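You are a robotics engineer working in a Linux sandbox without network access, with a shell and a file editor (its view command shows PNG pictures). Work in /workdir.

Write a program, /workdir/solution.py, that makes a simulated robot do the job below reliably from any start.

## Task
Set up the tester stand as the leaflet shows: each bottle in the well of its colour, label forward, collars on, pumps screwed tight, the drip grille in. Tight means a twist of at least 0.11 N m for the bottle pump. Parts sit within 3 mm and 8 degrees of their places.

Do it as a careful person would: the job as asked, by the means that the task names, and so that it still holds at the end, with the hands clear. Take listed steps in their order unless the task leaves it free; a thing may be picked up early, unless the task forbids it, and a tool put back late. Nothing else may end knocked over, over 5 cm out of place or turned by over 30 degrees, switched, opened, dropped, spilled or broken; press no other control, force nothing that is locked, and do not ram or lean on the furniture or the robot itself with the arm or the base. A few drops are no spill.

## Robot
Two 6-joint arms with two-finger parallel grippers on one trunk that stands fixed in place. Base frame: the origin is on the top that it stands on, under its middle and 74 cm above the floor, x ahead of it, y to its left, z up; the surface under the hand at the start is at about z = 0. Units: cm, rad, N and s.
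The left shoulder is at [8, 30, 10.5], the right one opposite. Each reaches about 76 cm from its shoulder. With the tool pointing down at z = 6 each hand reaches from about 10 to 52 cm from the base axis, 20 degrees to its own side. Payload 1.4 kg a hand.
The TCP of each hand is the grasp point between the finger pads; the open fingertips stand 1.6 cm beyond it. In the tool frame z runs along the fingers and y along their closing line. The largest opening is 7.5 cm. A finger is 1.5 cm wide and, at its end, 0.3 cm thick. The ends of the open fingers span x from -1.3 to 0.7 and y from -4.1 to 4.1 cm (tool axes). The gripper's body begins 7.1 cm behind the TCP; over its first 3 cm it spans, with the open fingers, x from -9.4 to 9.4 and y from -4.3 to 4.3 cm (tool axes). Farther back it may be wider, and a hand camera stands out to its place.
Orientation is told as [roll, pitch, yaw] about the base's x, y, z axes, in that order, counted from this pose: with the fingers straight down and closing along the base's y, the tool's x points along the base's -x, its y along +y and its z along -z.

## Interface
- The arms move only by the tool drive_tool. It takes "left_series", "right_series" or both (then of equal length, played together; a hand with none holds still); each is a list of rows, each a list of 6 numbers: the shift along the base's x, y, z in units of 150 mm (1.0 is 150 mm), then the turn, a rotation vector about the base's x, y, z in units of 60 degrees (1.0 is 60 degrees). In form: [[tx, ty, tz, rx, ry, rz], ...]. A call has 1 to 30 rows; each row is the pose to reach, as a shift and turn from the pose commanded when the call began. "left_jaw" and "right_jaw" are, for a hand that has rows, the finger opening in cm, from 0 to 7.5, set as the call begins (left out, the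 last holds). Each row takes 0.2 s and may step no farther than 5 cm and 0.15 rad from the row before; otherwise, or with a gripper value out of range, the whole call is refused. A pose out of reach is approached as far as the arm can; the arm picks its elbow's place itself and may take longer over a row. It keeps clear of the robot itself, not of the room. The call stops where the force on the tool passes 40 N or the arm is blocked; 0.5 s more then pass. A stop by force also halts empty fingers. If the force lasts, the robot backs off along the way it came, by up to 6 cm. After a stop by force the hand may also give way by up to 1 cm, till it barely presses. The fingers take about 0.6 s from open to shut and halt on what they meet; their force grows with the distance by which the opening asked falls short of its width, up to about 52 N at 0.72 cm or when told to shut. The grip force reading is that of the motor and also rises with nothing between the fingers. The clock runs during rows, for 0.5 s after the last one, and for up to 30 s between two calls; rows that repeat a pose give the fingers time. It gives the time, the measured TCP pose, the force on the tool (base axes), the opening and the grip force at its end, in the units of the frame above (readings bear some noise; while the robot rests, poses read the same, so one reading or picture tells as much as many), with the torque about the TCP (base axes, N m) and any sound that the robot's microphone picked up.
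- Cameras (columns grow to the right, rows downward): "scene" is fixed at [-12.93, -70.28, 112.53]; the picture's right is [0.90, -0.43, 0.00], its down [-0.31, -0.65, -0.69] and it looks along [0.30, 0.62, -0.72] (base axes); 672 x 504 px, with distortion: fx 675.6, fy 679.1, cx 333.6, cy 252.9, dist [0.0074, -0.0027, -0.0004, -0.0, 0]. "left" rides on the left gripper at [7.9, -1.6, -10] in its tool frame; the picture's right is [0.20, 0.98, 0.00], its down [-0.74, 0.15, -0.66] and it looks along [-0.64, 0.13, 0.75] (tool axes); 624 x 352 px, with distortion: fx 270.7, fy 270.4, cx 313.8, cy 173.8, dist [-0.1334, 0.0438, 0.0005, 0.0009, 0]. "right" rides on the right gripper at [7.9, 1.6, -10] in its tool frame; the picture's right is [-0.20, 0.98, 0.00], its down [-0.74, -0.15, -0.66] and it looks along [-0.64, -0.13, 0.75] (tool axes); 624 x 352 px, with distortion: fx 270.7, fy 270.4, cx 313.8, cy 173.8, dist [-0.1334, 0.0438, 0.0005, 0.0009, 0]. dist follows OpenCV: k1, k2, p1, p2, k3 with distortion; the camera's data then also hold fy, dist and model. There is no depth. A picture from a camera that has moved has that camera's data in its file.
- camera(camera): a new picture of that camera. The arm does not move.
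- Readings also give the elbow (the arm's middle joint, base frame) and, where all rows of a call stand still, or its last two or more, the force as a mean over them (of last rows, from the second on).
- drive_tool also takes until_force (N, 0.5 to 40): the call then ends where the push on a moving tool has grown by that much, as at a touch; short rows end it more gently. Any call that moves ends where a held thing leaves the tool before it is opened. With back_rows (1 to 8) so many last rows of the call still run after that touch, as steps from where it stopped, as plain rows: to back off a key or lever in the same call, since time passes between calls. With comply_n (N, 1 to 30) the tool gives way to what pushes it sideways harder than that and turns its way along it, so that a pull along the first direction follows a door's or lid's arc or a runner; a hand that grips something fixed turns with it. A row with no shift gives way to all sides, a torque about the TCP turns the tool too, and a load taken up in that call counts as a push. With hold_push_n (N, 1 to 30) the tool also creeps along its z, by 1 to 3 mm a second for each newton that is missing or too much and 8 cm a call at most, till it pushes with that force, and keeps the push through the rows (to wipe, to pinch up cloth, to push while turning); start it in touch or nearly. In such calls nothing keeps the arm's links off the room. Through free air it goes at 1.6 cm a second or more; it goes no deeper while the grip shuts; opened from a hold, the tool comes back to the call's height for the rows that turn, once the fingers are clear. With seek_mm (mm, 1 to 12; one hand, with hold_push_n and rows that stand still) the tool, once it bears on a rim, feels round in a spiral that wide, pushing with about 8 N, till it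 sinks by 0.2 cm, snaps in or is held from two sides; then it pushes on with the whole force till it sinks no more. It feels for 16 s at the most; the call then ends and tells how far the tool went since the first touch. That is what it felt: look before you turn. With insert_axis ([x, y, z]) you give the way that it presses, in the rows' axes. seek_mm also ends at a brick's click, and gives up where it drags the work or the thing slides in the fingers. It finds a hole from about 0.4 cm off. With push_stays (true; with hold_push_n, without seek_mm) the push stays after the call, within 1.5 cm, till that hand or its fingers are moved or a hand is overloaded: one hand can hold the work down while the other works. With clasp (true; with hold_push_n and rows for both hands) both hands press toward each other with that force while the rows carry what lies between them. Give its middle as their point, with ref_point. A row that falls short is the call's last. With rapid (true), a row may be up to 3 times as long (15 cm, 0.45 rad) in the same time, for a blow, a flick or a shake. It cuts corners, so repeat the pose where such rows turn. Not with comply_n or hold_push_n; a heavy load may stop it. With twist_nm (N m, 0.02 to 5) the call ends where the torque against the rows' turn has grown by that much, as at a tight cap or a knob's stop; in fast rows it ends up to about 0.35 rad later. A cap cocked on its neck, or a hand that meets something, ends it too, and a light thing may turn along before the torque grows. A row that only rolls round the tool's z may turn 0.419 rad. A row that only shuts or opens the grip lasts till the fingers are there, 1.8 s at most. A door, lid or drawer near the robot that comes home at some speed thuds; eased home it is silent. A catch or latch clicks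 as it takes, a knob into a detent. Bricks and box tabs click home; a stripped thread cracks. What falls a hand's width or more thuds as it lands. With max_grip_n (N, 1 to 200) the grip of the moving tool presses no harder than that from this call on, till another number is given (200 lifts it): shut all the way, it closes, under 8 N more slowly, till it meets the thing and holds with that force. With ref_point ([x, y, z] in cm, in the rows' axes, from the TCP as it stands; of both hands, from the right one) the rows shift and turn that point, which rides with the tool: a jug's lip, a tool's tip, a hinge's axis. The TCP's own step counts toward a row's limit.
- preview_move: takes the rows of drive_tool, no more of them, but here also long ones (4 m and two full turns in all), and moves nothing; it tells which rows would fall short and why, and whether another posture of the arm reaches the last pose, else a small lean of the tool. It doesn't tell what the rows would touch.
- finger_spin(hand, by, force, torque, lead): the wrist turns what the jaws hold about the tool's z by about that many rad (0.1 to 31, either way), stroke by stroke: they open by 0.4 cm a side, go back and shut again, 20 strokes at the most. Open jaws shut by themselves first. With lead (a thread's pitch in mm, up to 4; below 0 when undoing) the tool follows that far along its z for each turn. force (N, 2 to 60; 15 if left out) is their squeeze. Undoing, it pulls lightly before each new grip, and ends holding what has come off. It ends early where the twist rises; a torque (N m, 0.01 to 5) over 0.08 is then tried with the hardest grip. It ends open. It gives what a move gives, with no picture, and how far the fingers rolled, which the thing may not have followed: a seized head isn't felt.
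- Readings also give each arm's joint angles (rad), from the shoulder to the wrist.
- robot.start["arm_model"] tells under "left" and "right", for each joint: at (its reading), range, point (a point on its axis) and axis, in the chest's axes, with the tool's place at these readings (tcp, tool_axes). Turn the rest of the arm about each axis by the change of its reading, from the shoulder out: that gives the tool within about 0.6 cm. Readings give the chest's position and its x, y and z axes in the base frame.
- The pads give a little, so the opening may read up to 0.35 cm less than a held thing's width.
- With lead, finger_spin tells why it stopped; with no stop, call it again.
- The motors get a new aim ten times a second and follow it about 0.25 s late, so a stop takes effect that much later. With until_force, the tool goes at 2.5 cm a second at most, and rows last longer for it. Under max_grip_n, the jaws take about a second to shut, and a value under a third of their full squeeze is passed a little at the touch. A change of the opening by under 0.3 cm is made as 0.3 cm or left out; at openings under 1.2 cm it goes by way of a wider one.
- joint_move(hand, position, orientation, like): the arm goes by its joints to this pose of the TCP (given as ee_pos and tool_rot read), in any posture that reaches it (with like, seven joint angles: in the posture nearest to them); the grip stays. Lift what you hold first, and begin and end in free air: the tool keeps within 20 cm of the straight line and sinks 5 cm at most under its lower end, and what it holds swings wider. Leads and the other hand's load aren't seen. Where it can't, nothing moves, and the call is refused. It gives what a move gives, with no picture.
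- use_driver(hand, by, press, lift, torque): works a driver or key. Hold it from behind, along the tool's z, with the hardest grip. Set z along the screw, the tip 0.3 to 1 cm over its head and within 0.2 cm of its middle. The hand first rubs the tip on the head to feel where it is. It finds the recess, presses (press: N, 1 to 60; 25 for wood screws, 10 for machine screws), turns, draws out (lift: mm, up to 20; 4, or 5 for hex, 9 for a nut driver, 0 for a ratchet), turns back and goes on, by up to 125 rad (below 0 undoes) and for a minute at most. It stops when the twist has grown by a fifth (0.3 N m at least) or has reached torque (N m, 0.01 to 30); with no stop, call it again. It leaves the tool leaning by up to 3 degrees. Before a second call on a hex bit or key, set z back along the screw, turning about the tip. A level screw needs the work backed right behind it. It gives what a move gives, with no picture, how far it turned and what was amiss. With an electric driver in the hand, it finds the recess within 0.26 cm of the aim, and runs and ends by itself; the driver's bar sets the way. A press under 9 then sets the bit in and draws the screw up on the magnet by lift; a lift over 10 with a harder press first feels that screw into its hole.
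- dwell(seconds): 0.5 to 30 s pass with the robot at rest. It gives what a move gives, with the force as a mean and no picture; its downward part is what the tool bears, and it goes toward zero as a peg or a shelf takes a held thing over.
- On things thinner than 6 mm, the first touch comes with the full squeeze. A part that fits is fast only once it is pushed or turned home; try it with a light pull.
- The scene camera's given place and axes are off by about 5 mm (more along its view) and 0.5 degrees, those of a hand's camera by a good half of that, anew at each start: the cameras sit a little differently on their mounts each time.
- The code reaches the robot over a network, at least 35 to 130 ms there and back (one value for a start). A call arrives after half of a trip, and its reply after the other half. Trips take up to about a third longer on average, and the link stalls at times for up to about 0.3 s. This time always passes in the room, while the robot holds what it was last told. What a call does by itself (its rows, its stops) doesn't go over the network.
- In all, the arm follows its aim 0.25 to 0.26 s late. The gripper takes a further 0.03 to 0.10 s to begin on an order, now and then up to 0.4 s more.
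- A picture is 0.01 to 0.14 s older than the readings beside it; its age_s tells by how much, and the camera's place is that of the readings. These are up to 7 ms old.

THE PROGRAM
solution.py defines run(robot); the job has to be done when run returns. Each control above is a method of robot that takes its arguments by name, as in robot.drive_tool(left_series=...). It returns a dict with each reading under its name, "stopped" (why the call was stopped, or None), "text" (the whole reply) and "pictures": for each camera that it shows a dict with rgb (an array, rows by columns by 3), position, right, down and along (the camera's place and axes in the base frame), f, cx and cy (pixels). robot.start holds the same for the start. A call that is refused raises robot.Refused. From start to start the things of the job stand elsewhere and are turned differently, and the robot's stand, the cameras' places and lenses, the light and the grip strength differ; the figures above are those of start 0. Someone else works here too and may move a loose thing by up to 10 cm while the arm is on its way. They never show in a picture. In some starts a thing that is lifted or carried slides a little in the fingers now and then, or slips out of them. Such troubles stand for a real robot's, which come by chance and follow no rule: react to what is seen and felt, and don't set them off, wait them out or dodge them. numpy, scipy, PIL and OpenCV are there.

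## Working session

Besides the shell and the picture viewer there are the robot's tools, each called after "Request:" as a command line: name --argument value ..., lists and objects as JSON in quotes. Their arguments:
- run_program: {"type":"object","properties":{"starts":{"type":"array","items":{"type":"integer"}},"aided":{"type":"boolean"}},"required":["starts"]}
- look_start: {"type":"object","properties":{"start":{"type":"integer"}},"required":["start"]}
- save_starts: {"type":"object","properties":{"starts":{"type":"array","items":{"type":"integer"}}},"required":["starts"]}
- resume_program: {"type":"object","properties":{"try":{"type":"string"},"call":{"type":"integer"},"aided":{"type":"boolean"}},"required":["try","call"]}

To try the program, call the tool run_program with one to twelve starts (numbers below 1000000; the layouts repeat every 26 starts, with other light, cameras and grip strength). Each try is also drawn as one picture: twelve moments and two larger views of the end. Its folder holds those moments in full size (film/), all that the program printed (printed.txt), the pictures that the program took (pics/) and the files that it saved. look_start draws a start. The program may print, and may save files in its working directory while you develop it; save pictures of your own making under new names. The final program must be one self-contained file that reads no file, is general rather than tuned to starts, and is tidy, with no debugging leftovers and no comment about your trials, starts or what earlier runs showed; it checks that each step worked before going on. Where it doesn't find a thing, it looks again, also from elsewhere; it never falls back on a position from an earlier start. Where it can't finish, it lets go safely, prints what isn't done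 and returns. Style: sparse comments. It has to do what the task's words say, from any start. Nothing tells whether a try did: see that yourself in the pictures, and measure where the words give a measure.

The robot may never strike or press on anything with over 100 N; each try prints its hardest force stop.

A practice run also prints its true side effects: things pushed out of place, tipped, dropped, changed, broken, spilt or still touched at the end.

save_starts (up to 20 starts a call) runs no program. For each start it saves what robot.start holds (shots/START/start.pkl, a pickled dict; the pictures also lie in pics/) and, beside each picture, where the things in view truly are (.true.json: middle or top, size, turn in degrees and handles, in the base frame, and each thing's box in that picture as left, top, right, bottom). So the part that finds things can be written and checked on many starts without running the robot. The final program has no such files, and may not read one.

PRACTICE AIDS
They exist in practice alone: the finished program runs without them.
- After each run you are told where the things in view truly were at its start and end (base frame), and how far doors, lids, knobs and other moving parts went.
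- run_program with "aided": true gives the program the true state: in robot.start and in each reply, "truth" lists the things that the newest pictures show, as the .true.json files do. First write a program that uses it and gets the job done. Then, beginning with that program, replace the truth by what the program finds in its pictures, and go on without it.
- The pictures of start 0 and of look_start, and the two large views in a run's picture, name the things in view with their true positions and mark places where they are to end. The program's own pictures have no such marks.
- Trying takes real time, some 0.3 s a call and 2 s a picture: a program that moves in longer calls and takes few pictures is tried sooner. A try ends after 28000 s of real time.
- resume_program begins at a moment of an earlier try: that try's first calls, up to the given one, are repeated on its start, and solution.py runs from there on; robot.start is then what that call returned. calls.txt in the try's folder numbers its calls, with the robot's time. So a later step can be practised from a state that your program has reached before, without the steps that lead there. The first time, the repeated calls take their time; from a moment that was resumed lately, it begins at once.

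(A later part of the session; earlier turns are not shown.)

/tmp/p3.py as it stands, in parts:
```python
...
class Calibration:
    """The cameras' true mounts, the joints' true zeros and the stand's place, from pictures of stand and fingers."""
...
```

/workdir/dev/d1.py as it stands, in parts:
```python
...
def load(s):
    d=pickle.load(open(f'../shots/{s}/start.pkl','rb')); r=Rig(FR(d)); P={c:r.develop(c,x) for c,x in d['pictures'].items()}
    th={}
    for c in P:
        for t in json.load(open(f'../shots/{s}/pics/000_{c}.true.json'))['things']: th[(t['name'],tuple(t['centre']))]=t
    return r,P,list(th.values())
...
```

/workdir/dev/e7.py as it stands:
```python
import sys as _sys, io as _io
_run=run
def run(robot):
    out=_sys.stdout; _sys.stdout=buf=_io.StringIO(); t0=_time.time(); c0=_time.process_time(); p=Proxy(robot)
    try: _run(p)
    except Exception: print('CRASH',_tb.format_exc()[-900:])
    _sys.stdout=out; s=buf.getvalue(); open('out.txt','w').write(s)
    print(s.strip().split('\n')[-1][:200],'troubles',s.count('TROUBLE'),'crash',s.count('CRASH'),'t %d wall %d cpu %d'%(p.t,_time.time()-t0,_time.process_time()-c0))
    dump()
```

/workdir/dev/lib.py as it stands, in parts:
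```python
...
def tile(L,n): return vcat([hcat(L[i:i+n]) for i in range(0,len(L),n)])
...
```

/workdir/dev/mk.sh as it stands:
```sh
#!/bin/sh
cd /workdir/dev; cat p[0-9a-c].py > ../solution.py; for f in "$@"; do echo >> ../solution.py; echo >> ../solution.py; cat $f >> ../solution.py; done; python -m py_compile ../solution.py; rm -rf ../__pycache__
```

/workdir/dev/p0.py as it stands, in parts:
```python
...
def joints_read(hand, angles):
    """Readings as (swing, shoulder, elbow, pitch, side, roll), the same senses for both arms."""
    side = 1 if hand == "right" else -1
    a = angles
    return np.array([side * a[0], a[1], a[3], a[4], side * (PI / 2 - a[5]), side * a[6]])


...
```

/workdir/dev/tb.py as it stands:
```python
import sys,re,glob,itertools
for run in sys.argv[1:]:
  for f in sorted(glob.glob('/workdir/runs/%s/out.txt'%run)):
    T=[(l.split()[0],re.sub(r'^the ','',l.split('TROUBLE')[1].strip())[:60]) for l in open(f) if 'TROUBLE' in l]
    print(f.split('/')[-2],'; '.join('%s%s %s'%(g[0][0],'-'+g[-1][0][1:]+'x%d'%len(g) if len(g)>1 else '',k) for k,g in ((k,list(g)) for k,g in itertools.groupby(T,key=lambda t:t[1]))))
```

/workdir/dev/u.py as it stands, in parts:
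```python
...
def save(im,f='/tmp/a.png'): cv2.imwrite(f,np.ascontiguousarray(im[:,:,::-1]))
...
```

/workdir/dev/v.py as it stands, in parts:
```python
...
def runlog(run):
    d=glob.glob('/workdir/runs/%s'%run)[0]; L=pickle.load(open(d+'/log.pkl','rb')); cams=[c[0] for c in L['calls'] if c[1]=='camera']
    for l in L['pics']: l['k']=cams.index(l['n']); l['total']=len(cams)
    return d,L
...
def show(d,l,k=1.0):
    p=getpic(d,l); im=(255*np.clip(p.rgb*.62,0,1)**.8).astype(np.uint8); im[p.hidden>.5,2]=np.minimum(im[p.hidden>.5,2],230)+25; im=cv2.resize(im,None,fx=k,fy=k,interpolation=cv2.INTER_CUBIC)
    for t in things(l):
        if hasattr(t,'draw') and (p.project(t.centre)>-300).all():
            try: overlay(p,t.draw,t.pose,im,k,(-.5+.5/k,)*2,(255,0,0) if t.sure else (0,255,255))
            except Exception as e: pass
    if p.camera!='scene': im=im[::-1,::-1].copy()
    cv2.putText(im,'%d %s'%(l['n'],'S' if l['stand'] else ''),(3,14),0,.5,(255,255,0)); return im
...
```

```bash
cd /workdir/dev; cat dv.py; ./mk.sh dv.py e7.py; cat p6.py
```

```text
import pickle as _pk, time as _time, traceback as _tb
np.set_printoptions(precision=3,suppress=True,linewidth=170)
LOG=[]; RIG=[]
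def rel(T,G):
    d=step_between(G,T); return '(%.2f %.2f %.2f|%.1f %.1f %.1f)'%(*d[:3],*(d[3:]/DEG))
def snap(r): return [(type(t).__name__,t.colour,t.pose.copy(),t.sure,t.seated,float(t.merit)) for t in [r.stand]+r.fixtures+r.things if t]
class Proxy:
    def __init__(s,robot): s._r=robot; s.start=robot.start; s.Refused=robot.Refused; s.n=0; s.t=0; s.calls=[]; s.truth=None
    def __getattr__(s,k):
        f=getattr(s._r,k)
        def g(**kw):
            if LOG and 'things' not in LOG[-1] and RIG: LOG[-1]['things']=snap(RIG[0])
            o=f(**kw); s.n+=1; s.t=o.get('time',s.t); s.truth=o.get('truth',getattr(s,'truth',None))
            s.calls.append((s.n,k,{a:b for a,b in kw.items() if 'series' not in a},{a:b for a,b in o.items() if a not in('pictures','truth','arm_model')},{h:a.aim.copy() for h,a in RIG[0].arms.items()} if RIG else None))
            return o
        return g
_look=Rig.look
def _lk(self,camera,*a):
    if not RIG: RIG.append(self)
    n=len(self.calibration.sightings); p=_look(self,camera,*a)
    LOG.append(dict(n=self.robot.n,cam=camera,pose=p.pose.copy(),tool=p.tool,q=p.q,width=p.width,hidden=np.packbits(p.hidden>.5),stand=len(self.calibration.sightings)>n,x=self.calibration.x.copy(),truth=self.robot.truth,grip={h:a.grip.copy() for h,a in self.arms.items() if a.load}))
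    return p
Rig.look=_lk
def say(*a): print('#%d'%RIG[0].robot.n if RIG else '#',*a)
def dump():
    if LOG and RIG: LOG[-1].setdefault('things',snap(RIG[0]))
    _pk.dump(dict(pics=LOG,calls=RIG[0].robot.calls if RIG else []),open('log.pkl','wb'))
def save_state(r,name):
    def plain(o): return {k:v for k,v in o.__dict__.items() if k not in('calibration','robot','skin','load','reply','tried')}
    _pk.dump(dict(n=r.robot.n,cal=plain(r.calibration),arms={h:plain(a) for h,a in r.arms.items()},things=[(type(t).__name__,plain(t)) for t in [r.stand]+r.fixtures+r.things],
      blanks={h:{k:v for k,v in b.__dict__.items() if k in('hidden','pose','focal','centre','dist')} for h,b in r.blanks.items()},cells=r.cells,scanned=r.scanned,bare=r.bare),open(name,'wb'))
def load_state(r,path):
    d=_pk.load(open(path,'rb')); r.calibration.__dict__.update(d['cal']); r.robot.n=d['n']; r.cells,r.scanned=d['cells'],d['scanned']; RIG.append(r); r.bare=d.get("bare",0.)
    for h,a in r.arms.items(): a.__dict__.update(d['arms'][h])
    for h,b in d['blanks'].items(): r.blanks[h]=Picture.__new__(Picture); r.blanks[h].__dict__.update(b)
    L=[]
    for k,v in d['things']: t=globals()[k](v['pose']); t.__dict__.update(v); L.append(t)
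    r.stand,r.fixtures,r.things=L[0],L[1:4],L[4:]
def extra(a): return [l for l in a.reply['text'].split('\n') if not l.startswith(('left','right','time','chest'))]
def wrapm(cls,name,pre=None,post=None):
    f=getattr(cls,name)
    def g(self,*a,**k):
        c=pre(self,*a,**k) if pre else None
        o=f(self,*a,**k)
        if post: post(self,o,c,*a,**k)
        return o
    setattr(cls,name,g)
def desc(m): return '%s %s cost %.1f lean %.0f open %.1f %s'%(m.thing,m.arm.hand,m.cost,math.asin(np.clip(-m.grip[2,0],-1,1))/DEG,m.opening,'FINAL' if m.final else 'spot %s'%m.target[:2,3].round())
wrapm(Hands,'pick',lambda s,m:say('PICK',desc(m),m.thing.pose[:3,3].round(),'t %.0f'%s.robot.t),lambda s,o,c,m:say('  held w %.2f q %.2f'%(m.arm.width,m.arm.sharp),rel(inv(m.arm.grip),m.grip)))
wrapm(Hands,'put',lambda s,m,b:say('PUT',desc(m),'t %.0f'%s.robot.t))
wrapm(Rig,'see_load',lambda s,a,p:a.grip,lambda s,o,g,a,p:(not o or norm(step_between(g,a.grip)*(1,1,1,9,9,9))>.45) and say('  load',o,'q %.2f'%a.sharp,rel(a.grip,g)))
wrapm(Hands,'hover',None,lambda s,o,c,a,t,b,h,w:say('  hover',rel(a.tool@a.grip,shifted(o,h*EZ)),'S' if LOG[-1]['stand'] else '','err',rel(a.tool,forward(a.hand,a.q))))
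wrapm(Hands,'sink',None,lambda s,o,c,a,seat,h:say('  sink %.1f'%h,o,rel(a.tool@a.grip,seat),a.reply[a.hand+'_contact_force']))
wrapm(Job,'in_seat',None,lambda s,o,c,t,p:say('  SEAT',t,o[0],rel(o[1],t.pose)))
wrapm(Job,'work',lambda s:(say('work',s.robot.t,[(k.__name__,c) for k,c in s.missing()]),s.__dict__.get('saved') or save_state(s,'s0.pkl'),setattr(s,'saved',1)))
wrapm(Lookout,'doubt',lambda s,t:say('  doubt',t,t.pose[:3,3].round()))
wrapm(Job,'recover',lambda s,e:say('TROUBLE',str(e)[:110],'' if isinstance(e,Trouble) else 'CRASH '+_tb.format_exc()[-700:]))
def steps(r,n,until=lambda:False):
    bad=0
    for _ in range(n):
        if until() or not r.undone() or bad>5: break
        try: r.step()
        except Trouble as e: r.recover(e); bad+=1
def tp(r,p):
    T=[t for t in (r.robot.truth or []) if 'pump' in t['name']]
    if not T: return ''
    t=min(T,key=lambda t:norm(np.array(t['centre'])-p.centre)); return 'TRUE %s yaw %s tilt %s'%(t['centre'],t['yaw'],t['tilt'])
wrapm(Fitter,'turn_pump',None,lambda s,o,c,a,p,b,t,k:say('  turn',a.hand[0],'%.0f'%(t/DEG),k.twist,o,'wound %.0f'%(p.wound/DEG),'seen %.0f'%(wrap(yaw_of(p.pose)+PI/2)/DEG),tp(s,p)))
wrapm(Hands,'rake',lambda s,t:say('RAKE',t,t.centre.round(1),'t %.0f'%s.robot.t))


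# ---------------------------------------------------------------- the robot in its room

def posture_pool(hand, count=2500):
    """Postures spread over the space above the table, with the tool between straight down and level."""
    random = np.random.default_rng(1)
    swing, out, z, turn = (random.uniform(*ends, 12 * count) for ends in ((-2.4, 2.4), (12, 62), (14, 36), (-2.1, 2.1)))
    swing *= np.where(np.arange(len(swing)) % 2, 1.0, 0.6)
    lean = np.c_[random.normal(0, 0.35, len(z)), -random.uniform(-0.45, 1.15, len(z)), 0 * z]
    tools = hinge(2, swing, BASES[hand] * (1, 1, 0)) @ pose(np.c_[out, 0 * z, z], rot(lean) @ leaning(turn, 0 * z))
    q, margin = inverse(hand, tools)
    return q[margin > 0.14][:count]


def has_flats(thing, grip):
    """Whether the pads lie on flat sides of the thing, not on a round part."""
    return isinstance(thing, Grille) or (isinstance(thing, Bottle) and point(inv(grip), PADS)[2] < Bottle.SHOULDER)


def squeezed(thing, grip):
    """The thing's pose in the tool's frame once the pads have centred the part between them and squared it up."""
    part = min(thing.SOLIDS, key=lambda solid: distance_to(solid, point(inv(grip), PADS))).frame
    axes = (grip @ part)[:3, :3]
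    closing = axes[1] * (1, 1, isinstance(thing, Grille))
    closing = closing * (np.abs(closing) == np.abs(closing).max()) if has_flats(thing, grip) else closing
    grip = turned(grip, np.cross(axes @ unit(closing), EY), PADS)
    return shifted(grip, -(grip @ part)[1, 3] * EY)


def slipped(tool, grip, swings, slides, asides=(0,)):
    """The grip after the thing has swung between the pads, and slid down and across them."""
    down = -tool[2, :3] * (1, 0, 1)
    return [shifted(turned(grip, swing * EY, PADS), slide * down + aside * np.cross(down, EY))
            for swing, slide, aside in grid(swings, slides, asides)]


def in_grip(thing, tool, grip, slide):
    """How a held thing may lie otherwise than thought: it slides along the pads, swings between them, spins."""
    place = tool @ grip
    arm = place[:3, 3] - point(tool, PADS)
    skew = 0.008 + 0.08 * slide * isinstance(thing, Pump)
    sizes = np.array([slide, 0.05, slide, skew, 0.25 * slide, skew])
    spin = 0 if has_flats(thing, grip) or isinstance(thing, Collar) else 0.03 + 0.2 * slide
    ways = [np.r_[axis, 0, 0, 0] for axis in tool[:3, :3].T] + [np.r_[np.cross(axis, arm), axis] for axis in tool[:3, :3].T]
    ways = np.c_[np.array(ways).T * sizes, np.r_[0, 0, 0, spin * place[:3, 2]]]
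    return ways @ ways.T


class Rig:
    """The arms and cameras, and what is known of the things round them."""

    def __init__(self, robot):
        self.robot, self.calibration = robot, Calibration({})
        self.arms = {hand: Arm(robot, hand, self.calibration) for hand in HANDS}
        self.pools = {hand: posture_pool(hand) for hand in HANDS}
        self.stand, self.fixtures, self.things = None, [], []
        for camera, data in robot.start["pictures"].items():
            mount = Picture(data).given
            self.calibration.given[camera] = inv(self.arms[camera].shown) @ mount if camera in HANDS else mount

    def other(self, arm):
        return self.arms["right" if arm.hand == "left" else "left"]

    def standing(self, *without):
        held = [arm.load for arm in self.arms.values()]
        return [t for t in [self.stand] + self.fixtures + self.things if t and t not in held and t not in without]

    def seated(self, kind):
        return [thing for thing in self.things if isinstance(thing, kind) and thing.seated]

    def loose(self, *without):
        return [thing for thing in self.standing(self.stand, *self.fixtures, *without) if not thing.seated]

    def gaps(self, thing, places, others):
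        """How far the thing would be from the others at each place."""
        points = carry(places, thing.skin)
        return Room(None, others, []).gaps(np.concatenate([points, 0 * points[..., :1]], -1))

    def room(self, arm, *without, alone=False):
        other = self.other(arm)
        balls = [MAST, np.array([(*BASES[other.hand][:2], z, 7.5) for z in (3, 11)])]
        if not alone:
            balls.append(arm_balls(other.hand, other.q, other.balls()[::2] + (0, 0, 0, 1.2)))
        all_bottles_known = sum(isinstance(thing, Bottle) and thing.merit > 1 for thing in self.things) == len(COLOURS)
        return Room(arm.hand, self.standing(*without), balls, 0.0 if all_bottles_known or alone else 10.3)

    def covers(self, *without):
        held = [s for arm in self.arms.values() if arm.load and arm.load not in without
                for s in arm.load.solids(arm.tool @ arm.grip)]
        return Covers([s for thing in self.standing(*without) if thing.sure for s in thing.solids()] + held)

    def develop(self, camera, data):
        picture, arm = Picture(data, camera), self.arms.get(camera)
        if arm:
            reading, _ = inverse(camera, picture.given @ inv(self.calibration.given[camera]))
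            arm.reading = reading if np.abs(reading - arm.reading).max() < 0.02 else arm.reading
            picture.q, picture.width, picture.pose = arm.reading, arm.width, self.calibration.mount(camera)
            for cloud in finger_clouds(arm.width):
                picture.hide(cloud, 3)
            picture.hidden[296:] = picture.hidden[282:, 170:450] = 1
        picture.pose = self.calibration.camera(camera, picture.q)
        picture.hide_balls(MAST, 1)
        for each in self.arms.values():
            picture.hide(corners(block(5, 5, 0, 11, 5, flat(*BASES[each.hand][:2]))), 1)
            balls = arm_balls(each.hand, each.q, gripper_balls(each.hand, each.width)[-24:])
            picture.hide_balls(balls[:8] if each is arm else balls, 2)
            if each is not arm:
                for cloud in finger_clouds(each.width):
                    picture.hide(carry(each.tool, cloud), 4)
        return picture

    def offset_of(self, bottle, picture, spread):
        """How far off its place a seated bottle's neck seems in the picture, going by the other seated parts too."""
        parts = [(part, self.covers(part)) for part in self.standing()
                 if part.seated and isinstance(part, (Bottle, Collar))
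                 and picture.shows(picture.project(carry(part.pose, part.skin))).any()]
        neck = bottle.pose @ pose(10.5 * EZ)

        def draw(edges):
            for part, covers in parts:
                edges.include(part.draw, inv(neck) @ part.pose, 1.0 if part is bottle else 0.4,
                              lambda eye, points: ~covers.block(point(neck, eye), carry(neck, points)))

        best = None
        for start in shifted(neck, np.outer([0, 1, -1], 1.2 * spread * EZ)):
            fit = Fit(draw, start, [picture], np.repeat([spread, 0.005], 3), (9, 5, 3, 2, 2), neck)
            best = fit if best is None or fit.support > 1.05 * best.support else best
            if best.quality > 0.7:
                break
        return (best.pose - neck)[:3, 3] * (best.quality > 0.35 and best.support > 12)

    def look(self, camera, bottle=None):
        """A new picture; where it shows the stand, or that seated bottle, it tells where camera and hand truly are."""
        picture, arm = self.develop(camera, self.robot.camera(camera=camera)["pictures"][camera]), self.arms.get(camera)
        placed = self.stand and self.calibration.see_stand(picture, self.stand.draw, self.covers(self.stand))
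        if placed:
            shift, self.stand.pose = self.calibration.stand() @ inv(self.stand.pose), self.calibration.stand()
            for thing in self.standing(self.stand):
                thing.pose = shift @ thing.pose
        if arm:
            reckoned = picture.pose[:3, 3]
            picture.pose = picture.pose if placed else arm.error @ picture.pose
            if bottle:
                drift = picture.pose[:3, 3] - self.offset_of(bottle, picture, 0.15 if placed else 0.35) - reckoned
                picture.pose = pose(reckoned + unit(drift) * min(norm(drift), 0.8), picture.pose[:3, :3])
            picture.tool = picture.pose @ inv(self.calibration.mount(camera))
            arm.error = picture.tool @ inv(forward(camera, arm.q))
        return picture

    def see_load(self, arm, picture):
        """Finds how the held thing lies in the hand, where it may have slid or swung; tells whether it was seen there."""
        thing, tool, covers = arm.load, picture.tool, self.covers(arm.load)
        thing.pose = tool @ arm.grip

        def fit(grip, slide, reaches):
            return Fit(thing.draw, tool @ grip, [picture], in_grip(thing, tool, grip, slide),
                       np.minimum(reaches, thing.FINEST), covers=covers)

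        def worth(fit):
            """A pump that is tilted toward the camera looks much like one that is tilted away."""
            return fit.support - 50 * isinstance(thing, Pump) * angle_between(fit.pose[:3, 2], (tool @ arm.seized)[:3, 2])

        def search(starts):
            return max((fit(start, 0.35, (12, 7, 4, 3, 2)) for start in starts), key=worth)

        best, starts, tall = fit(arm.seized, 0.07, (4, 3, 2, 2)), [arm.seized], isinstance(thing, Bottle)
        if best.quality < 0.85 * arm.sharp:
            swing = min(0.45, 3 / norm(thing.skin).max())
            starts = slipped(tool, arm.seized, np.linspace(-swing, swing, 5), [0, 0.7, 1.5][:2 + tall])
            if isinstance(thing, Grille):
                starts = [squeezed(thing, inv(tool) @ align_grille(picture, tool @ start)) for start in starts[::2]]
        other = search(starts)
        if max(best.quality, other.quality) < 0.5 and best.share > 0.2 and not isinstance(thing, Grille):
            starts = slipped(tool, arm.seized, np.arange(-4, 5) * 0.2, np.arange(6 if tall else 2) * 0.8, [-1.1, 0, 1.1])
            far = search(starts + ([] if tall else thing.variants(arm.seized)))
            other = far if far.quality > 0.55 and far.support > 22 else other
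        moved = worth(other) > 1.1 * best.support + 2 and other.quality > 0.4
        if moved:
            best, grip = other, inv(tool) @ other.pose
            arm.seized = grip if isinstance(thing, Pump) else squeezed(thing, grip)
        seen = best.quality > 0.3 and best.support > 8
        if seen and moved and isinstance(thing, Grille):
            shift = pose((count_slots(picture, best.pose, covers) or 0) * EX)
            if abs(shift[0, 3]) < 3:
                best.pose, arm.seized = best.pose @ shift, arm.seized @ shift
        if seen:
            arm.grip, arm.sharp = inv(tool) @ best.pose, best.quality if moved else max(best.quality, 0.9 * arm.sharp)
        thing.pose = tool @ arm.grip
        return seen

    def go(self, arm, goal, jaw=None, upright=None):
        """Takes the arm to a posture, clear of everything, with the other arm out of the way."""
        self.park(self.other(arm))
        self.steer(arm, goal, jaw, upright)

    def steer(self, arm, goal, jaw=None, upright=None):
        balls = arm.balls() if jaw is None or abs(jaw - arm.width) < 1 else np.r_[finger_balls(jaw)[::2], arm.balls()]
        way = route(self.room(arm), arm.q, goal, balls, self.pools[arm.hand], 5 if arm.load else 13, upright)
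        if way is None:
            raise HemmedIn(arm)
        arm.error, arm.parked = np.eye(4), False
        arm.glide(way, jaw=jaw)

    def resting(self, arm, swing):
        outward = hinge(2, swing * np.sign(BASES[arm.hand][1]), BASES[arm.hand] * (1, 1, 0))
        return arm.solve(outward @ pose((25, 0, 21), leaning([0], [0.3])[0]))[0]

    def park(self, arm):
        if not arm.parked:
            postures = np.array([self.resting(arm, swing) for swing in (0.8, 1.2, 0.4, 1.6)])
            self.steer(arm, postures[self.room(arm).clearance(postures, arm.balls()).round(1).argmax()])
            arm.parked = True
```

Request:
run_program --starts '[2001,2002,2005]' --aided true

```text
start 2001: the program ran to its end; ended at 151 s after 54 calls; force stops 0; side effects: none; picture: runs/036_start2001/film.png
truly, at the start (base frame, cm): blue tester bottle middle [38.1, 55.3, 5.7], turned -176.0 degrees; tester collar middle [21.1, 26.1, 0.5], turned 59.0 degrees; orange tester bottle middle [54.9, 50.4, 5.7], turned 167.0 degrees; tester collar middle [47.3, 36.2, 0.5], turned 162.0 degrees; green tester bottle middle [37.2, 62.3, 5.7], turned 148.0 degrees; tester collar middle [18.5, -5.0, 0.5], turned -103.0 degrees; pink tester bottle middle [48.1, 18.1, 5.7], turned 157.0 degrees; tester collar middle [20.8, 16.6, 0.5], turned -60.0 degrees; drip grille middle [11.6, 54.5, 0.7], turned 66.0 degrees; bottle pump middle [38.7, -1.4, 2.2], turned 31.0 degrees; bottle pump middle [21.9, 14.7, 1.5], turned 18.0 degrees; bottle pump middle [24.3, 7.8, 1.5], turned 38.0 degrees; bottle pump middle [27.1, -22.6, 1.5], turned -147.0 degrees; leaflet middle [63.9, 17.8, 13.3], turned -93.0 degrees
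truly, at the end (base frame, cm): blue tester bottle middle [38.1, 55.3, 5.7], turned -176.0 degrees; tester collar middle [21.1, 26.1, 0.5], turned 59.0 degrees; orange tester bottle middle [54.9, 50.4, 5.7], turned 167.0 degrees; tester collar middle [47.3, 36.2, 0.5], turned 162.0 degrees; green tester bottle middle [37.2, 62.3, 5.7], turned 148.0 degrees; tester collar middle [18.5, -5.0, 0.5], turned -103.0 degrees; pink tester bottle middle [48.1, 18.1, 5.7], turned 157.0 degrees; tester collar middle [20.8, 16.6, 0.5], turned -60.0 degrees; drip grille middle [11.6, 54.5, 0.7], turned 66.0 degrees; bottle pump middle [38.7, -1.4, 2.2], turned 31.0 degrees; bottle pump middle [21.9, 14.7, 1.5], turned 18.0 degrees; bottle pump middle [24.3, 7.8, 1.5], turned 38.0 degrees; bottle pump middle [27.1, -22.6, 1.5], turned -147.0 degrees; leaflet middle [63.9, 17.8, 13.3], turned -93.0 degrees
Not done: 4 pump(s) not in place troubles 4 crash 0 t 151 wall 136 cpu 49

start 2002: the program ran to its end; ended at 1064 s after 673 calls; force stops 0; side effects: none; picture: runs/036_start2002/film.png
truly, at the start (base frame, cm): blue tester bottle middle [31.9, 49.2, 5.7], turned -8.0 degrees; tester collar middle [45.2, 25.1, 0.5], turned 11.0 degrees; orange tester bottle middle [25.4, 53.0, 5.7], turned -94.0 degrees; tester collar middle [46.0, 32.1, 0.5], turned 158.0 degrees; green tester bottle middle [10.7, 65.5, 5.7], turned 29.0 degrees; tester collar middle [14.0, -8.3, 0.5], turned -33.0 degrees; pink tester bottle middle [5.7, 54.3, 5.7], turned 173.0 degrees; tester collar middle [16.8, 14.9, 0.5], turned -101.0 degrees; drip grille middle [21.0, 33.1, 0.7], turned -101.0 degrees; bottle pump middle [47.2, 2.2, 1.5], turned -116.0 degrees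; bottle pump middle [41.1, 27.7, 3.8], turned -64.0 degrees; bottle pump middle [17.3, 3.7, 1.5], turned -88.0 degrees; bottle pump middle [28.6, 1.4, 1.5], turned -119.0 degrees; leaflet middle [64.8, 18.8, 13.3], turned -91.0 degrees
truly, at the end (base frame, cm): blue tester bottle middle [36.5, 35.3, 6.5], turned -92.0 degrees; tester collar middle [36.6, 19.0, 10.3], turned -168.0 degrees; orange tester bottle middle [36.5, 27.1, 6.5], turned -92.0 degrees; tester collar middle [36.6, 35.3, 10.3], turned 98.0 degrees; green tester bottle middle [36.5, 18.9, 6.5], turned -92.0 degrees; tester collar middle [36.6, 10.8, 10.3], turned -35.0 degrees; pink tester bottle middle [36.5, 10.7, 6.5], turned -92.0 degrees; tester collar middle [36.6, 27.1, 10.3], turned -74.0 degrees; drip grille middle [30.3, 23.0, 3.3], turned -90.0 degrees; bottle pump middle [37.1, 27.5, 9.3], turned 123.0 degrees; bottle pump middle [37.0, 34.8, 9.3], turned 46.0 degrees; bottle pump middle [36.8, 11.4, 9.3], turned 154.0 degrees; bottle pump middle [36.6, 19.6, 9.3], turned 174.0 degrees; detangler middle [17.5, -70.5, 4.0], turned -80.0 degrees; gift tray middle [31.5, -75.0, 1.8], turned -90.0 degrees; bath foam middle [9.5, -75.5, 4.0], turned -85.0 degrees
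The tester stand is set up. troubles 8 crash 0 t 1063 wall 957 cpu 105

start 2005: the program ran to its end; ended at 1735 s after 1074 calls; force stops 0; side effects: none; picture: runs/036_start2005/film.png
truly, at the start (base frame, cm): blue tester bottle middle [12.8, 16.7, 5.7], turned -115.0 degrees; tester collar middle [9.2, 9.6, 0.5], turned -22.0 degrees; orange tester bottle middle [32.2, 12.6, 5.7], turned 130.0 degrees; tester collar middle [50.8, -4.5, 0.5], turned 164.0 degrees; green tester bottle middle [8.4, -4.2, 5.7], turned -100.0 degrees; tester collar middle [54.7, -15.8, 0.5], turned 23.0 degrees; pink tester bottle middle [24.2, 23.5, 5.7], turned 126.0 degrees; tester collar middle [35.6, -24.3, 0.5], turned 151.0 degrees; drip grille middle [-13.0, 18.4, 0.7], turned -31.0 degrees; bottle pump middle [33.4, -35.4, 1.5], turned -131.0 degrees; bottle pump middle [42.0, 9.5, 1.3], turned 27.0 degrees; bottle pump middle [35.5, -26.3, 2.6], turned -122.0 degrees; bottle pump middle [40.9, 7.3, 1.9], turned -172.0 degrees; leaflet middle [49.6, 18.9, 13.3], turned -48.0 degrees; sealed cotton pads carton middle [14.8, 60.1, 4.5], turned -44.0 degrees
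truly, at the end (base frame, cm): blue tester bottle middle [22.1, 8.3, 6.5], turned -47.0 degrees; tester collar middle [22.0, 8.3, 10.3], turned 80.0 degrees; orange tester bottle middle [27.9, 2.6, 6.5], turned -47.0 degrees; tester collar middle [33.7, -3.3, 10.3], turned 152.0 degrees; green tester bottle middle [33.7, -3.3, 6.5], turned -46.0 degrees; tester collar middle [39.4, -9.0, 10.3], turned 49.0 degrees; pink tester bottle middle [39.4, -9.0, 6.5], turned -47.0 degrees; tester collar middle [27.9, 2.6, 10.3], turned -167.0 degrees; drip grille middle [26.3, -4.8, 3.3], turned -45.0 degrees; bottle pump middle [39.7, -8.4, 9.3], turned 157.0 degrees; bottle pump middle [34.1, -3.9, 9.3], turned 38.0 degrees; bottle pump middle [27.4, 2.0, 9.3], turned -39.0 degrees; bottle pump middle [22.1, 9.1, 9.3], turned -179.0 degrees; sealed cotton pads carton middle [14.8, 60.1, 4.5], turned -44.0 degrees; sealed tint gloves carton middle [-4.9, 79.9, 4.5], turned -37.0 degrees; small mirror middle [-29.9, 73.1, 4.7], turned -65.0 degrees
The tester stand is set up. troubles 12 crash 0 t 1735 wall 1484 cpu 212
```

```bash
cd /workdir/dev; cat ../runs/036_start2001/out.txt | cut -c1-150; python tb.py '036_*' | cut -c1-700; sed -n '/def best_view/,$p' p7.py; cat v.py
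```

```text
#22   doubt collar [21. 17. -0.]
#22   doubt collar [48. 36. -0.]
#25   doubt pump [25.  7.  1.]
#29   doubt pump [22. 13.  1.]
#29   doubt collar [22. 26. -0.]
#33   doubt pump [26.  5.  4.]
the stand and the colours of its wells can't be made out
#35 TROUBLE the stand and the colours of its wells can't be made out 
the right arm was stopped: stopped in row 13 (right hand): the arm was blocked; the commanded pose is now the measured one
#36 TROUBLE the right arm was stopped: stopped in row 13 (right hand): the arm was blocked; the commanded pose is now the  
#38   doubt pump [27.  5.  2.]
#41   doubt collar [23. 16. -0.]
#43   doubt pump [26.  5.  3.]
#45   doubt pump [27.  5.  2.]
#47   doubt pump [25.  5.  4.]
#51   doubt pump [24. 12.  1.]
the stand and the colours of its wells can't be made out
#53 TROUBLE the stand and the colours of its wells can't be made out 
the right arm was stopped: stopped in row 13 (right hand): the arm was blocked; the commanded pose is now the measured one
#54 TROUBLE the right arm was stopped: stopped in row 13 (right hand): the arm was blocked; the commanded pose is now the  
Not done: 1 grille(s) not in place
Not done: 4 bottle(s) not in place
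Not done: 4 collar(s) not in place
Not done: 4 pump(s) not in place
036_start2001 #35 stand and the colours of its wells can't be made out; #36 right arm was stopped: stopped in row 13 (right hand): the a; #53 stand and the colours of its wells can't be made out; #54 right arm was stopped: stopped in row 13 (right hand): the a
036_start2002 #143-188x5 pink bottle has slid in the fingers; #247 collar can't be taken as planned; #550 pump is not seen where it was; #582 pump has slid in the fingers
036_start2005 #83-84x2 left arm finds no free way; #262 green bottle is not seen where it was; #365 collar can't be taken as planned; #449 left hand doesn't get to the collar; #484 no collar can be taken; #824 no pump can be taken; #929 pump is not seen where it was; #941 fingers closed to 0.0 cm on the pump; #979-983x2 no pump can be taken; #996 pump has slid in the fingers
    def best_view(self, arms, points, gain, avoid=()):
        """The arm and posture whose picture gains most; gain(scales, directions) rates each point from each posture."""
        options = []
        for arm in arms:
            pool, blank = self.pools[arm.hand], self.blanks[arm.hand]
            pool = pool[self.random.random(len(pool)) < min(1.0, 150 / len(points) + 0.2)]
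            cameras = forward(arm.hand, pool) @ self.calibration.mount(arm.hand)
            local = carry(inv(cameras), points)
            scales = blank.focal[0] / norm(local) * blank.shows(blank.lens(local))
            directions = unit(cameras[:, None, :3, 3] - points)
            effort = 1 + travel(arm.q, pool) / 45 + 0.25 * (not self.other(arm).parked)
            for q in avoid:
                effort *= 1 + 3 * np.exp(-0.5 * (norm(pool - q) / 0.7) ** 2)
            gains = gain(scales, directions) / effort[:, None]
            best = np.argsort(-gains.sum(1))[:90]
            best = best[self.room(arm).clearance(pool[best], arm.balls(7.5)) > 2.3][:25]
            options += [(gains[k], cameras[k, :3, 3], arm, pool[k]) for k in best]
        covers = Covers([s for t in self.standing() if t.sure and not isinstance(t, Collar) for s in t.solids()])
        worth = [gains[~covers.block(eye, points)].sum() for gains, eye, _, _ in options]
        if not options or max(worth) <= 0:
            raise Trouble("no free place to look from")
        return options[int(np.argmax(worth))][2:]

    def look_for(self, kinds):
        """One more picture, from where it helps most with unsure things of these kinds and with unseen table."""
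        lacking = [(kind, colour) for kind, colour in self.missing() if kind in kinds]
        unsure = [t for t in self.things if not t.sure and (type(t), t.colour) in lacking]
        unsure = sorted(unsure, key=lambda t: -t.merit * 0.6 ** len(t.views))[:14]
        marks = [carry(t.pose, t.skin[np.linspace(0, len(t.skin) - 1, 6).astype(int)] * 1.15) + 0.4 * EZ for t in unsure]
        if self.scanned.mean() > 0.85:
            self.scanned *= 0.4

        def gain(scales, directions):
            gains = np.zeros(scales.shape)
            for k, thing in enumerate(unsure):
                own = slice(6 * k, 6 * k + 6)
                way = directions[:, own].mean(1)
                appeal = min(thing.merit, 2.0) * 0.6 ** len(thing.views) * (0.3 + (scales[:, own] > 0).mean(1) ** 3)
                for earlier in thing.views:
                    appeal = appeal * np.minimum(0.15 + angle_between(way, earlier), 1)
                if isinstance(thing, Bottle):
                    appeal = appeal * (0.3 + np.minimum(1.4 * np.abs(way @ thing.pose[:3, 1]), 0.7))
                if isinstance(thing, Grille):
                    appeal = appeal * np.clip(2 * way @ thing.pose[:3, 2], 0.05, 1)
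                gains[:, own] = appeal[:, None] * np.clip((scales[:, own] - 5) / 6, 0, 1) ** 2
            rest = slice(6 * len(unsure), None)
            sharpness = np.minimum(scales[:, rest] * np.sqrt(np.abs(directions[:, rest, 2])) / 7, 1)
            gains[:, rest] = 0.06 * np.maximum(sharpness - self.scanned, 0) * (1.2 - self.scanned)
            return gains

        arm, q = self.best_view(self.arms.values(), np.concatenate(marks + [self.cells]), gain)
        self.go(arm, q, 7.5)
        picture = self.look(arm.hand)
        for thing in unsure:
            if picture.scale(thing.centre) > 6 and picture.shows(picture.project(thing.centre)):
                thing.views.append(unit(picture.pose[:3, 3] - thing.centre))
        self.notice(picture)

    def search(self, *kinds, pictures=30):
        """Looks round until all things of these kinds are sure."""
        for _ in range(pictures):
            if not any(kind in kinds for kind, _ in self.missing()):
                return True
            self.look_for(kinds)
        return False

    def find_stand(self):
        """Goes by the scene camera, the arms swung out of its view; where the stand stays hidden, by the hands' own."""
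        fits, pictures = [], list(self.firsts)
        for arm in self.arms.values():
            arm.glide([self.resting(arm, 0.0)], jaw=7.5)
        for swings in ((0.8, 0.8), (1.6, 1.6), (0.0, 0.0), (1.6, -0.5), (-0.5, 1.6), (0.8, 0.8)):
            for arm, swing in sorted(zip(self.arms.values(), swings), key=lambda item: -item[1]):
                arm.glide([self.resting(arm, swing)])
                arm.parked = swing == 0.8
            fits.append(spot_stand(self.look("scene")))
            if fits[-1].quality > 0.42 and fits[-1].share > 0.8:
                break
            pictures += [self.look(hand) for hand, swing in zip(HANDS, swings) if swing <= 0]
        if max(fit.quality * fit.share for fit in fits) < 0.2:
            fits = [fit for fit in map(spot_stand, pictures) if fit.quality > 0.55 and fit.share > 0.25]
        if not fits:
            raise Trouble("the stand is not in sight")
        place = max(fits, key=lambda fit: fit.quality * fit.share).pose
        self.stand = Stand(flat(*place[:2, 3], yaw_of(place)))
        self.stand.sure, self.calibration.origin = True, self.stand.pose

    def read_tags(self, picture):
        """Notes the colours of the tags in front of the wells; the wells get theirs once three are plain."""
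        uv = picture.project(carry(self.stand.pose, Stand.TAGS[:, None] + grid([-1.5, -0.5, 0.5, 1.5], [0], [0])))
        self.tags += [(sample(picture.mask(colour), uv) * picture.shows(uv)).mean(1) for colour in COLOURS]
        order = max(itertools.permutations(range(4)), key=lambda order: self.tags[order, range(4)].sum())
        if (self.tags[order, range(4)] > 0.6 * self.tags.sum(0) + 0.2).sum() >= 3:
            self.stand.colours = [COLOURS[k] for k in order]

    def get_bearings(self):
        """Finds the stand and what is round it, and learns how the cameras sit on the hands."""
        self.find_stand()
        for hand, first in zip(HANDS, self.firsts):
            blank = self.blanks[hand] = self.develop(hand, self.robot.camera(camera=hand)["pictures"][hand])
            self.calibration.see_fingers(hand, [first, blank])
            blank.hidden, blank.pose = np.zeros_like(blank.hidden), self.calibration.mount(hand)
            blank.hidden[:8], blank.hidden[290:], blank.hidden[:, :10], blank.hidden[:, -10:] = 1, 1, 1, 1
            for cloud in finger_clouds(7.5):
                blank.hide(cloud, 8)
        cells = grid(*(np.arange(*ends, 3.5) for ends in AREA.T), [1.2])
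        scene, at = self.look("scene"), self.stand.pose
        leaflet, rack = Leaflet(at), Rack(at @ Rack.BESIDE_STAND)
        starts = [at @ flat(x, y, 0.03) for x in np.arange(-14, 23, 4) for y in (27, 30, 33)]
        leaflet.pose = fit_thing(leaflet, scene, starts, (3, 2, 0.1, 0.003, 0.003, 0.08), 3).pose
        wall = Wall(at @ flat(0, max((inv(at) @ leaflet.pose)[1, 3], 30) + 11))
        self.fixtures = [leaflet, rack, wall, Cartons(at @ Cartons.BESIDE_STAND)]
        for fixture in self.fixtures:
            fixture.sure = True
        inside = np.min([distance_to(s, cells) for t in self.fixtures for s in t.solids()], 0) < 0.5
        cells[distance_to(self.stand.solids()[0], cells) < 0, 2] += Stand.TOP
        self.cells = cells[self.on_table(cells) & ~inside]
        self.scanned = np.zeros(len(self.cells))
        self.notice(scene)

    def calibrate_both(self):
        for arm in sorted(self.arms.values(), key=lambda arm: norm(BASES[arm.hand] - self.stand.pose[:3, 3])):
            self.calibrate(arm)
        if "tag" in self.stand.colours or min(map(self.calibration.count, HANDS)) < 2:
            raise Trouble("the stand and the colours of its wells can't be made out")

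    def calibrate(self, arm):
        marks = np.r_[Stand.TAGS, Stand.TAGS, grid([-16, 16], [-6, 6], [Stand.TOP])] + 0.3 * EZ
        visited = []
        while len(visited) < 8 and (self.calibration.count(arm.hand) < 4 or "tag" in self.stand.colours):
            _, q = self.best_view([arm], carry(self.stand.pose, marks), lambda scales, directions: np.minimum(scales, 11)
                                  * np.minimum(directions[..., 2], 0.7), visited)
            visited.append(q)
            self.go(arm, q, 7.5)
            picture = self.look(arm.hand)
            if self.calibration.count(arm.hand):
                self.notice(picture)
                self.read_tags(picture)
            if len(visited) == 2:
                self.notice(self.look("scene"))
from lib import *
import sys
def runlog(run):
    d=glob.glob('/workdir/runs/%s'%run)[0]; L=pickle.load(open(d+'/log.pkl','rb')); cams=[c[0] for c in L['calls'] if c[1]=='camera']
    for l in L['pics']: l['k']=cams.index(l['n']); l['total']=len(cams)
    return d,L
def getpic(d,l):
    F=sorted((f for f in glob.glob(d+'/pics/*_*.png')),key=lambda f:int(f.split('/')[-1].split('_')[0])); f=F[len(F)-l['total']+l['k']:]
    p=Picture(loadpic(f[0][:-4]),l['cam']); p.pose=l['pose']; p.tool=l['tool']; p.q=l['q']; p.width=l['width']; p.hidden=np.unpackbits(l['hidden']).reshape(p.hidden.shape).astype(np.float32); return p
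def things(l):
    L=[]
    for k,c,T,sure,seated,m in l['things']:
        t=globals()[k](T,c); t.sure,t.seated,t.merit=sure,seated,m; L.append(t)
    return L
def show(d,l,k=1.0):
    p=getpic(d,l); im=(255*np.clip(p.rgb*.62,0,1)**.8).astype(np.uint8); im[p.hidden>.5,2]=np.minimum(im[p.hidden>.5,2],230)+25; im=cv2.resize(im,None,fx=k,fy=k,interpolation=cv2.INTER_CUBIC)
    for t in things(l):
        if hasattr(t,'draw') and (p.project(t.centre)>-300).all():
            try: overlay(p,t.draw,t.pose,im,k,(-.5+.5/k,)*2,(255,0,0) if t.sure else (0,255,255))
            except Exception as e: pass
    if p.camera!='scene': im=im[::-1,::-1].copy()
    cv2.putText(im,'%d %s'%(l['n'],'S' if l['stand'] else ''),(3,14),0,.5,(255,255,0)); return im
if __name__=='__main__':
    d,L=runlog(sys.argv[1]); k=float(sys.argv[2]); N=[int(x) for x in sys.argv[3:]]
    save(tile([show(d,min(L['pics'],key=lambda l:abs(l['n']-n)),k) for n in N],max(1,int(2.6/k))))
```

```bash
cd /workdir/dev; python - <<'E'
from v import *
d,L=runlog('036_start2001')
for l in L['pics']: print(l['n'],l['cam'],l['stand'],np.round(l['q'],2) if l['cam']!='scene' else '')
print(np.round(L['pics'][-1]['x'],3))
for c in L['calls']:
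    if c[3].get('stopped'): 
        o=c[3]; print(c[0],o['right_ee_pos'],joints_read('right',o['right_joint angles']).round(2),o['right_contact_force'],o['right_ft_torque'],o['right_elbow'],o['left_ee_pos'],[l for l in o['text'].split('\n') if not l.startswith(('left','right','time','chest'))])
        p=L['calls'][c[0]-2][3]; print('  from',joints_read('right',p['right_joint angles']).round(2))
R=[l for l in L['pics'] if l['cam']=='right' and l['n']>8][:8]
save(tile([show(d,l,.75) for l in R],4))
E
```

```text
5 scene False 
8 scene True 
10 left True [-0.31 -0.26  1.92  1.27  0.17  0.02]
12 left True [-0.46 -0.26  1.83  1.31 -0.09 -1.89]
13 scene True 
15 left True [ 0.08 -0.49  2.04  1.35 -0.14  1.76]
17 left True [-0.15 -0.51  2.41  0.22 -0.53 -0.98]
20 right False [1.01 0.32 1.21 1.15 0.03 0.96]
22 right True [ 1.    0.44  1.16  0.93  0.13 -1.91]
23 scene True 
25 right False [ 1.68  0.05  1.96  0.26 -1.   -1.46]
27 right False [0.88 0.11 1.84 0.11 0.45 1.13]
29 right False [ 1.09 -0.52  2.53 -0.04  0.24  1.98]
31 right False [ 0.93 -0.13  1.4   1.06 -0.43 -0.34]
33 right False [0.78 0.63 0.8  0.97 0.67 1.29]
35 right False [ 0.58 -1.21  2.28  0.94  0.32 -1.63]
38 right False [ 1.08  0.42  1.19  0.78  0.12 -1.73]
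40 right False [0.9  0.1  1.89 0.04 0.42 1.14]
41 scene True 
43 right False [0.78 0.6  0.86 0.94 0.67 1.3 ]
45 right False [ 1.69  0.06  1.93  0.31 -1.   -1.45]
47 right False [ 1.6  -0.01  1.71  1.11 -0.64 -0.17]
49 right False [ 1.42  0.54  1.03  0.71 -0.52  1.35]
51 right False [ 1.1  -0.55  2.53 -0.01  0.24  2.  ]
53 right False [ 0.6  -1.19  2.27  0.93  0.33 -1.64]
[ 0.007  0.099  0.077 -0.002  0.001 -0.006 -0.008 -0.005  0.007 -0.016  0.036  0.005 -0.345  0.417  0.139 -0.002 -0.002  0.005 -0.046 -0.004 -0.001  0.131 -0.031 -0.164
 -0.057 -0.186  0.687  0.004  0.003  0.    -0.631  1.058 -0.009]
36 [34.57, 16.98, 21.03] [ 1.04  0.44  1.19  0.78  0.2  -1.74] [0.2, -1.3, -0.5] [0.05, -0.01, 0.03] [12.7, -18.51, 34.39] [23.75, 47.66, 21.34] ['stops so far: 1', 'stopped in row 13 (right hand): the arm was blocked; the commanded pose is now the measured one']Traceback (most recent call last):
  File "<stdin>", line 8, in <module>
KeyError: 'right_joint angles'
```

View /tmp/a.png

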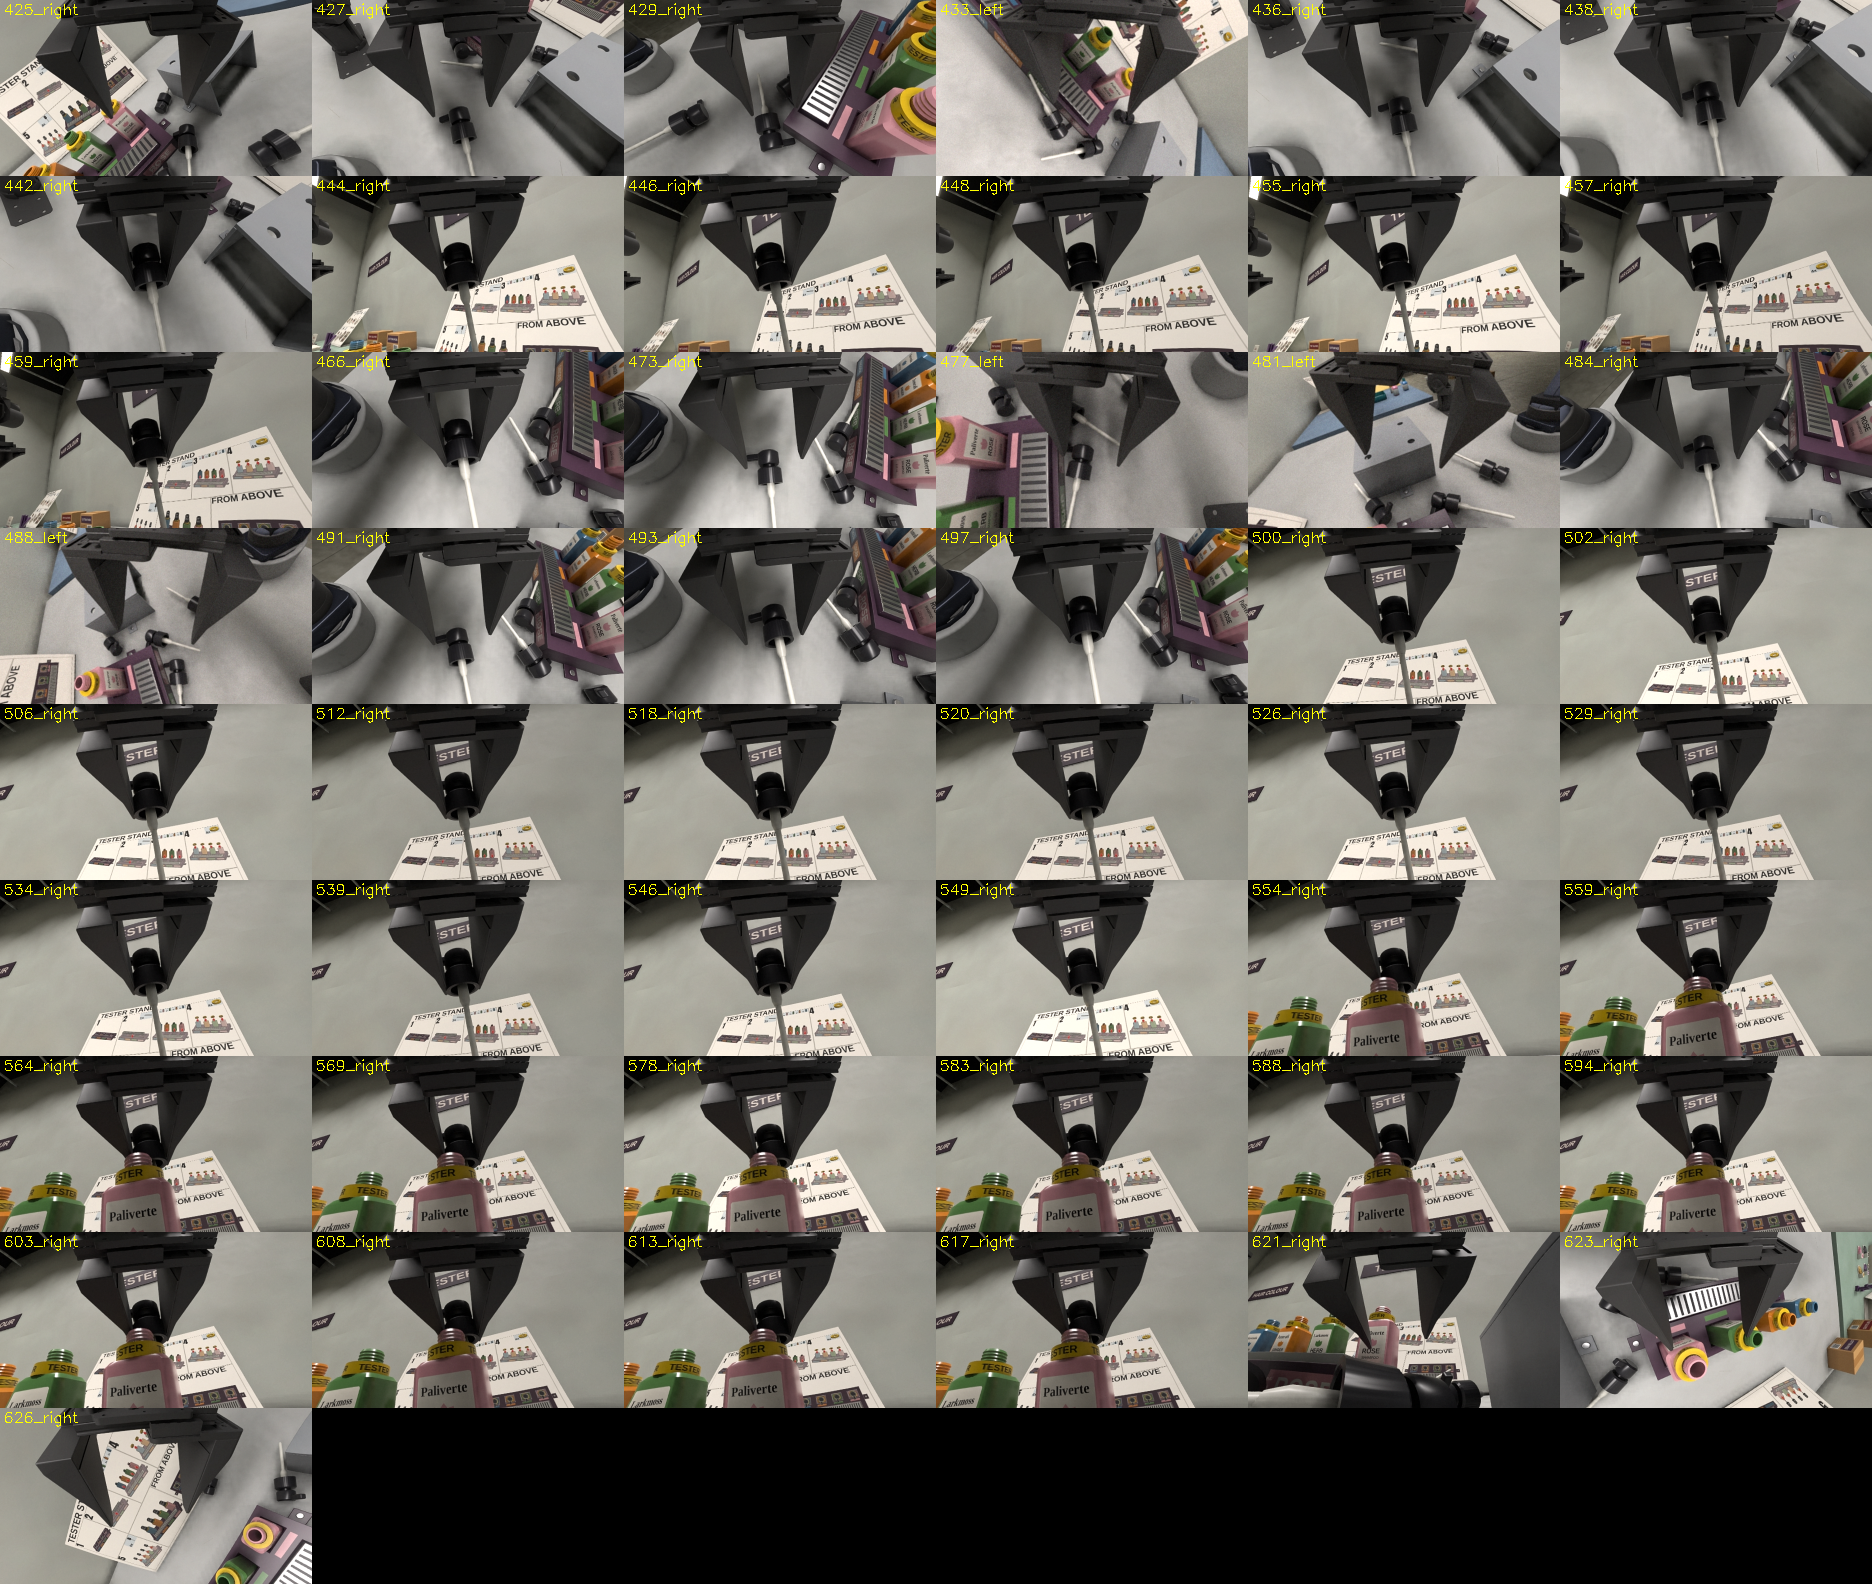

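```bash
cd /workdir/dev; python - <<'E'
from v import *
d,L=runlog('036_start2001')
R=[l for l in L['pics'] if l['cam']=='right' and l['n']>8][:8]
save(tile([show(d,l,.7) for l in R],4))
Z=[]
for dd in sorted(glob.glob('/workdir/runs/0[23]*/log.pkl')):
    try: P=pickle.load(open(dd,'rb'))['pics']
    except: continue
    if len(P)>100: Z.append((dd.split('/')[-2],P[-1]['x']))
D={n.split('start')[1]:x for n,x in Z}
X=np.array(list(D.values())); X=np.r_[X[:,:12],X[:,12:24]]
np.set_printoptions(precision=3,suppress=True,linewidth=170)
print(len(X)); print('sd ',X.std(0)); print('max',np.abs(X).max(0)); print('prior',Calibration.MOUNT+Calibration.ZEROS)
print(np.sort(np.abs(X[:,9]))[-8:],np.sort(np.abs(X[:,10]))[-8:],np.sort(np.abs(X[:,11]))[-8:],np.sort(np.abs(X[:,6]))[-8:])
print(D['2002'][:24])
E
```

```text
94
sd  [0.176 0.179 0.312 0.004 0.004 0.004 0.023 0.008 0.011 0.034 0.024 0.044]
max [0.431 0.494 0.924 0.014 0.009 0.011 0.07  0.031 0.042 0.138 0.056 0.116]
prior [0.17, 0.19, 0.45, 0.005, 0.005, 0.005, 0.02, 0.012, 0.015, 0.055, 0.04, 0.07]
[0.043 0.045 0.051 0.059 0.086 0.13  0.138 0.138] [0.037 0.037 0.038 0.041 0.042 0.042 0.05  0.056] [0.093 0.096 0.099 0.099 0.103 0.105 0.106 0.116] [0.039 0.056 0.058 0.062 0.064 0.065 0.068 0.07 ]
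[-0.11  -0.076  0.192 -0.001  0.001 -0.001  0.027  0.006  0.001  0.035 -0.021  0.013 -0.008  0.1    0.254 -0.002 -0.005 -0.005  0.017 -0.011  0.016 -0.022  0.009  0.064]
```

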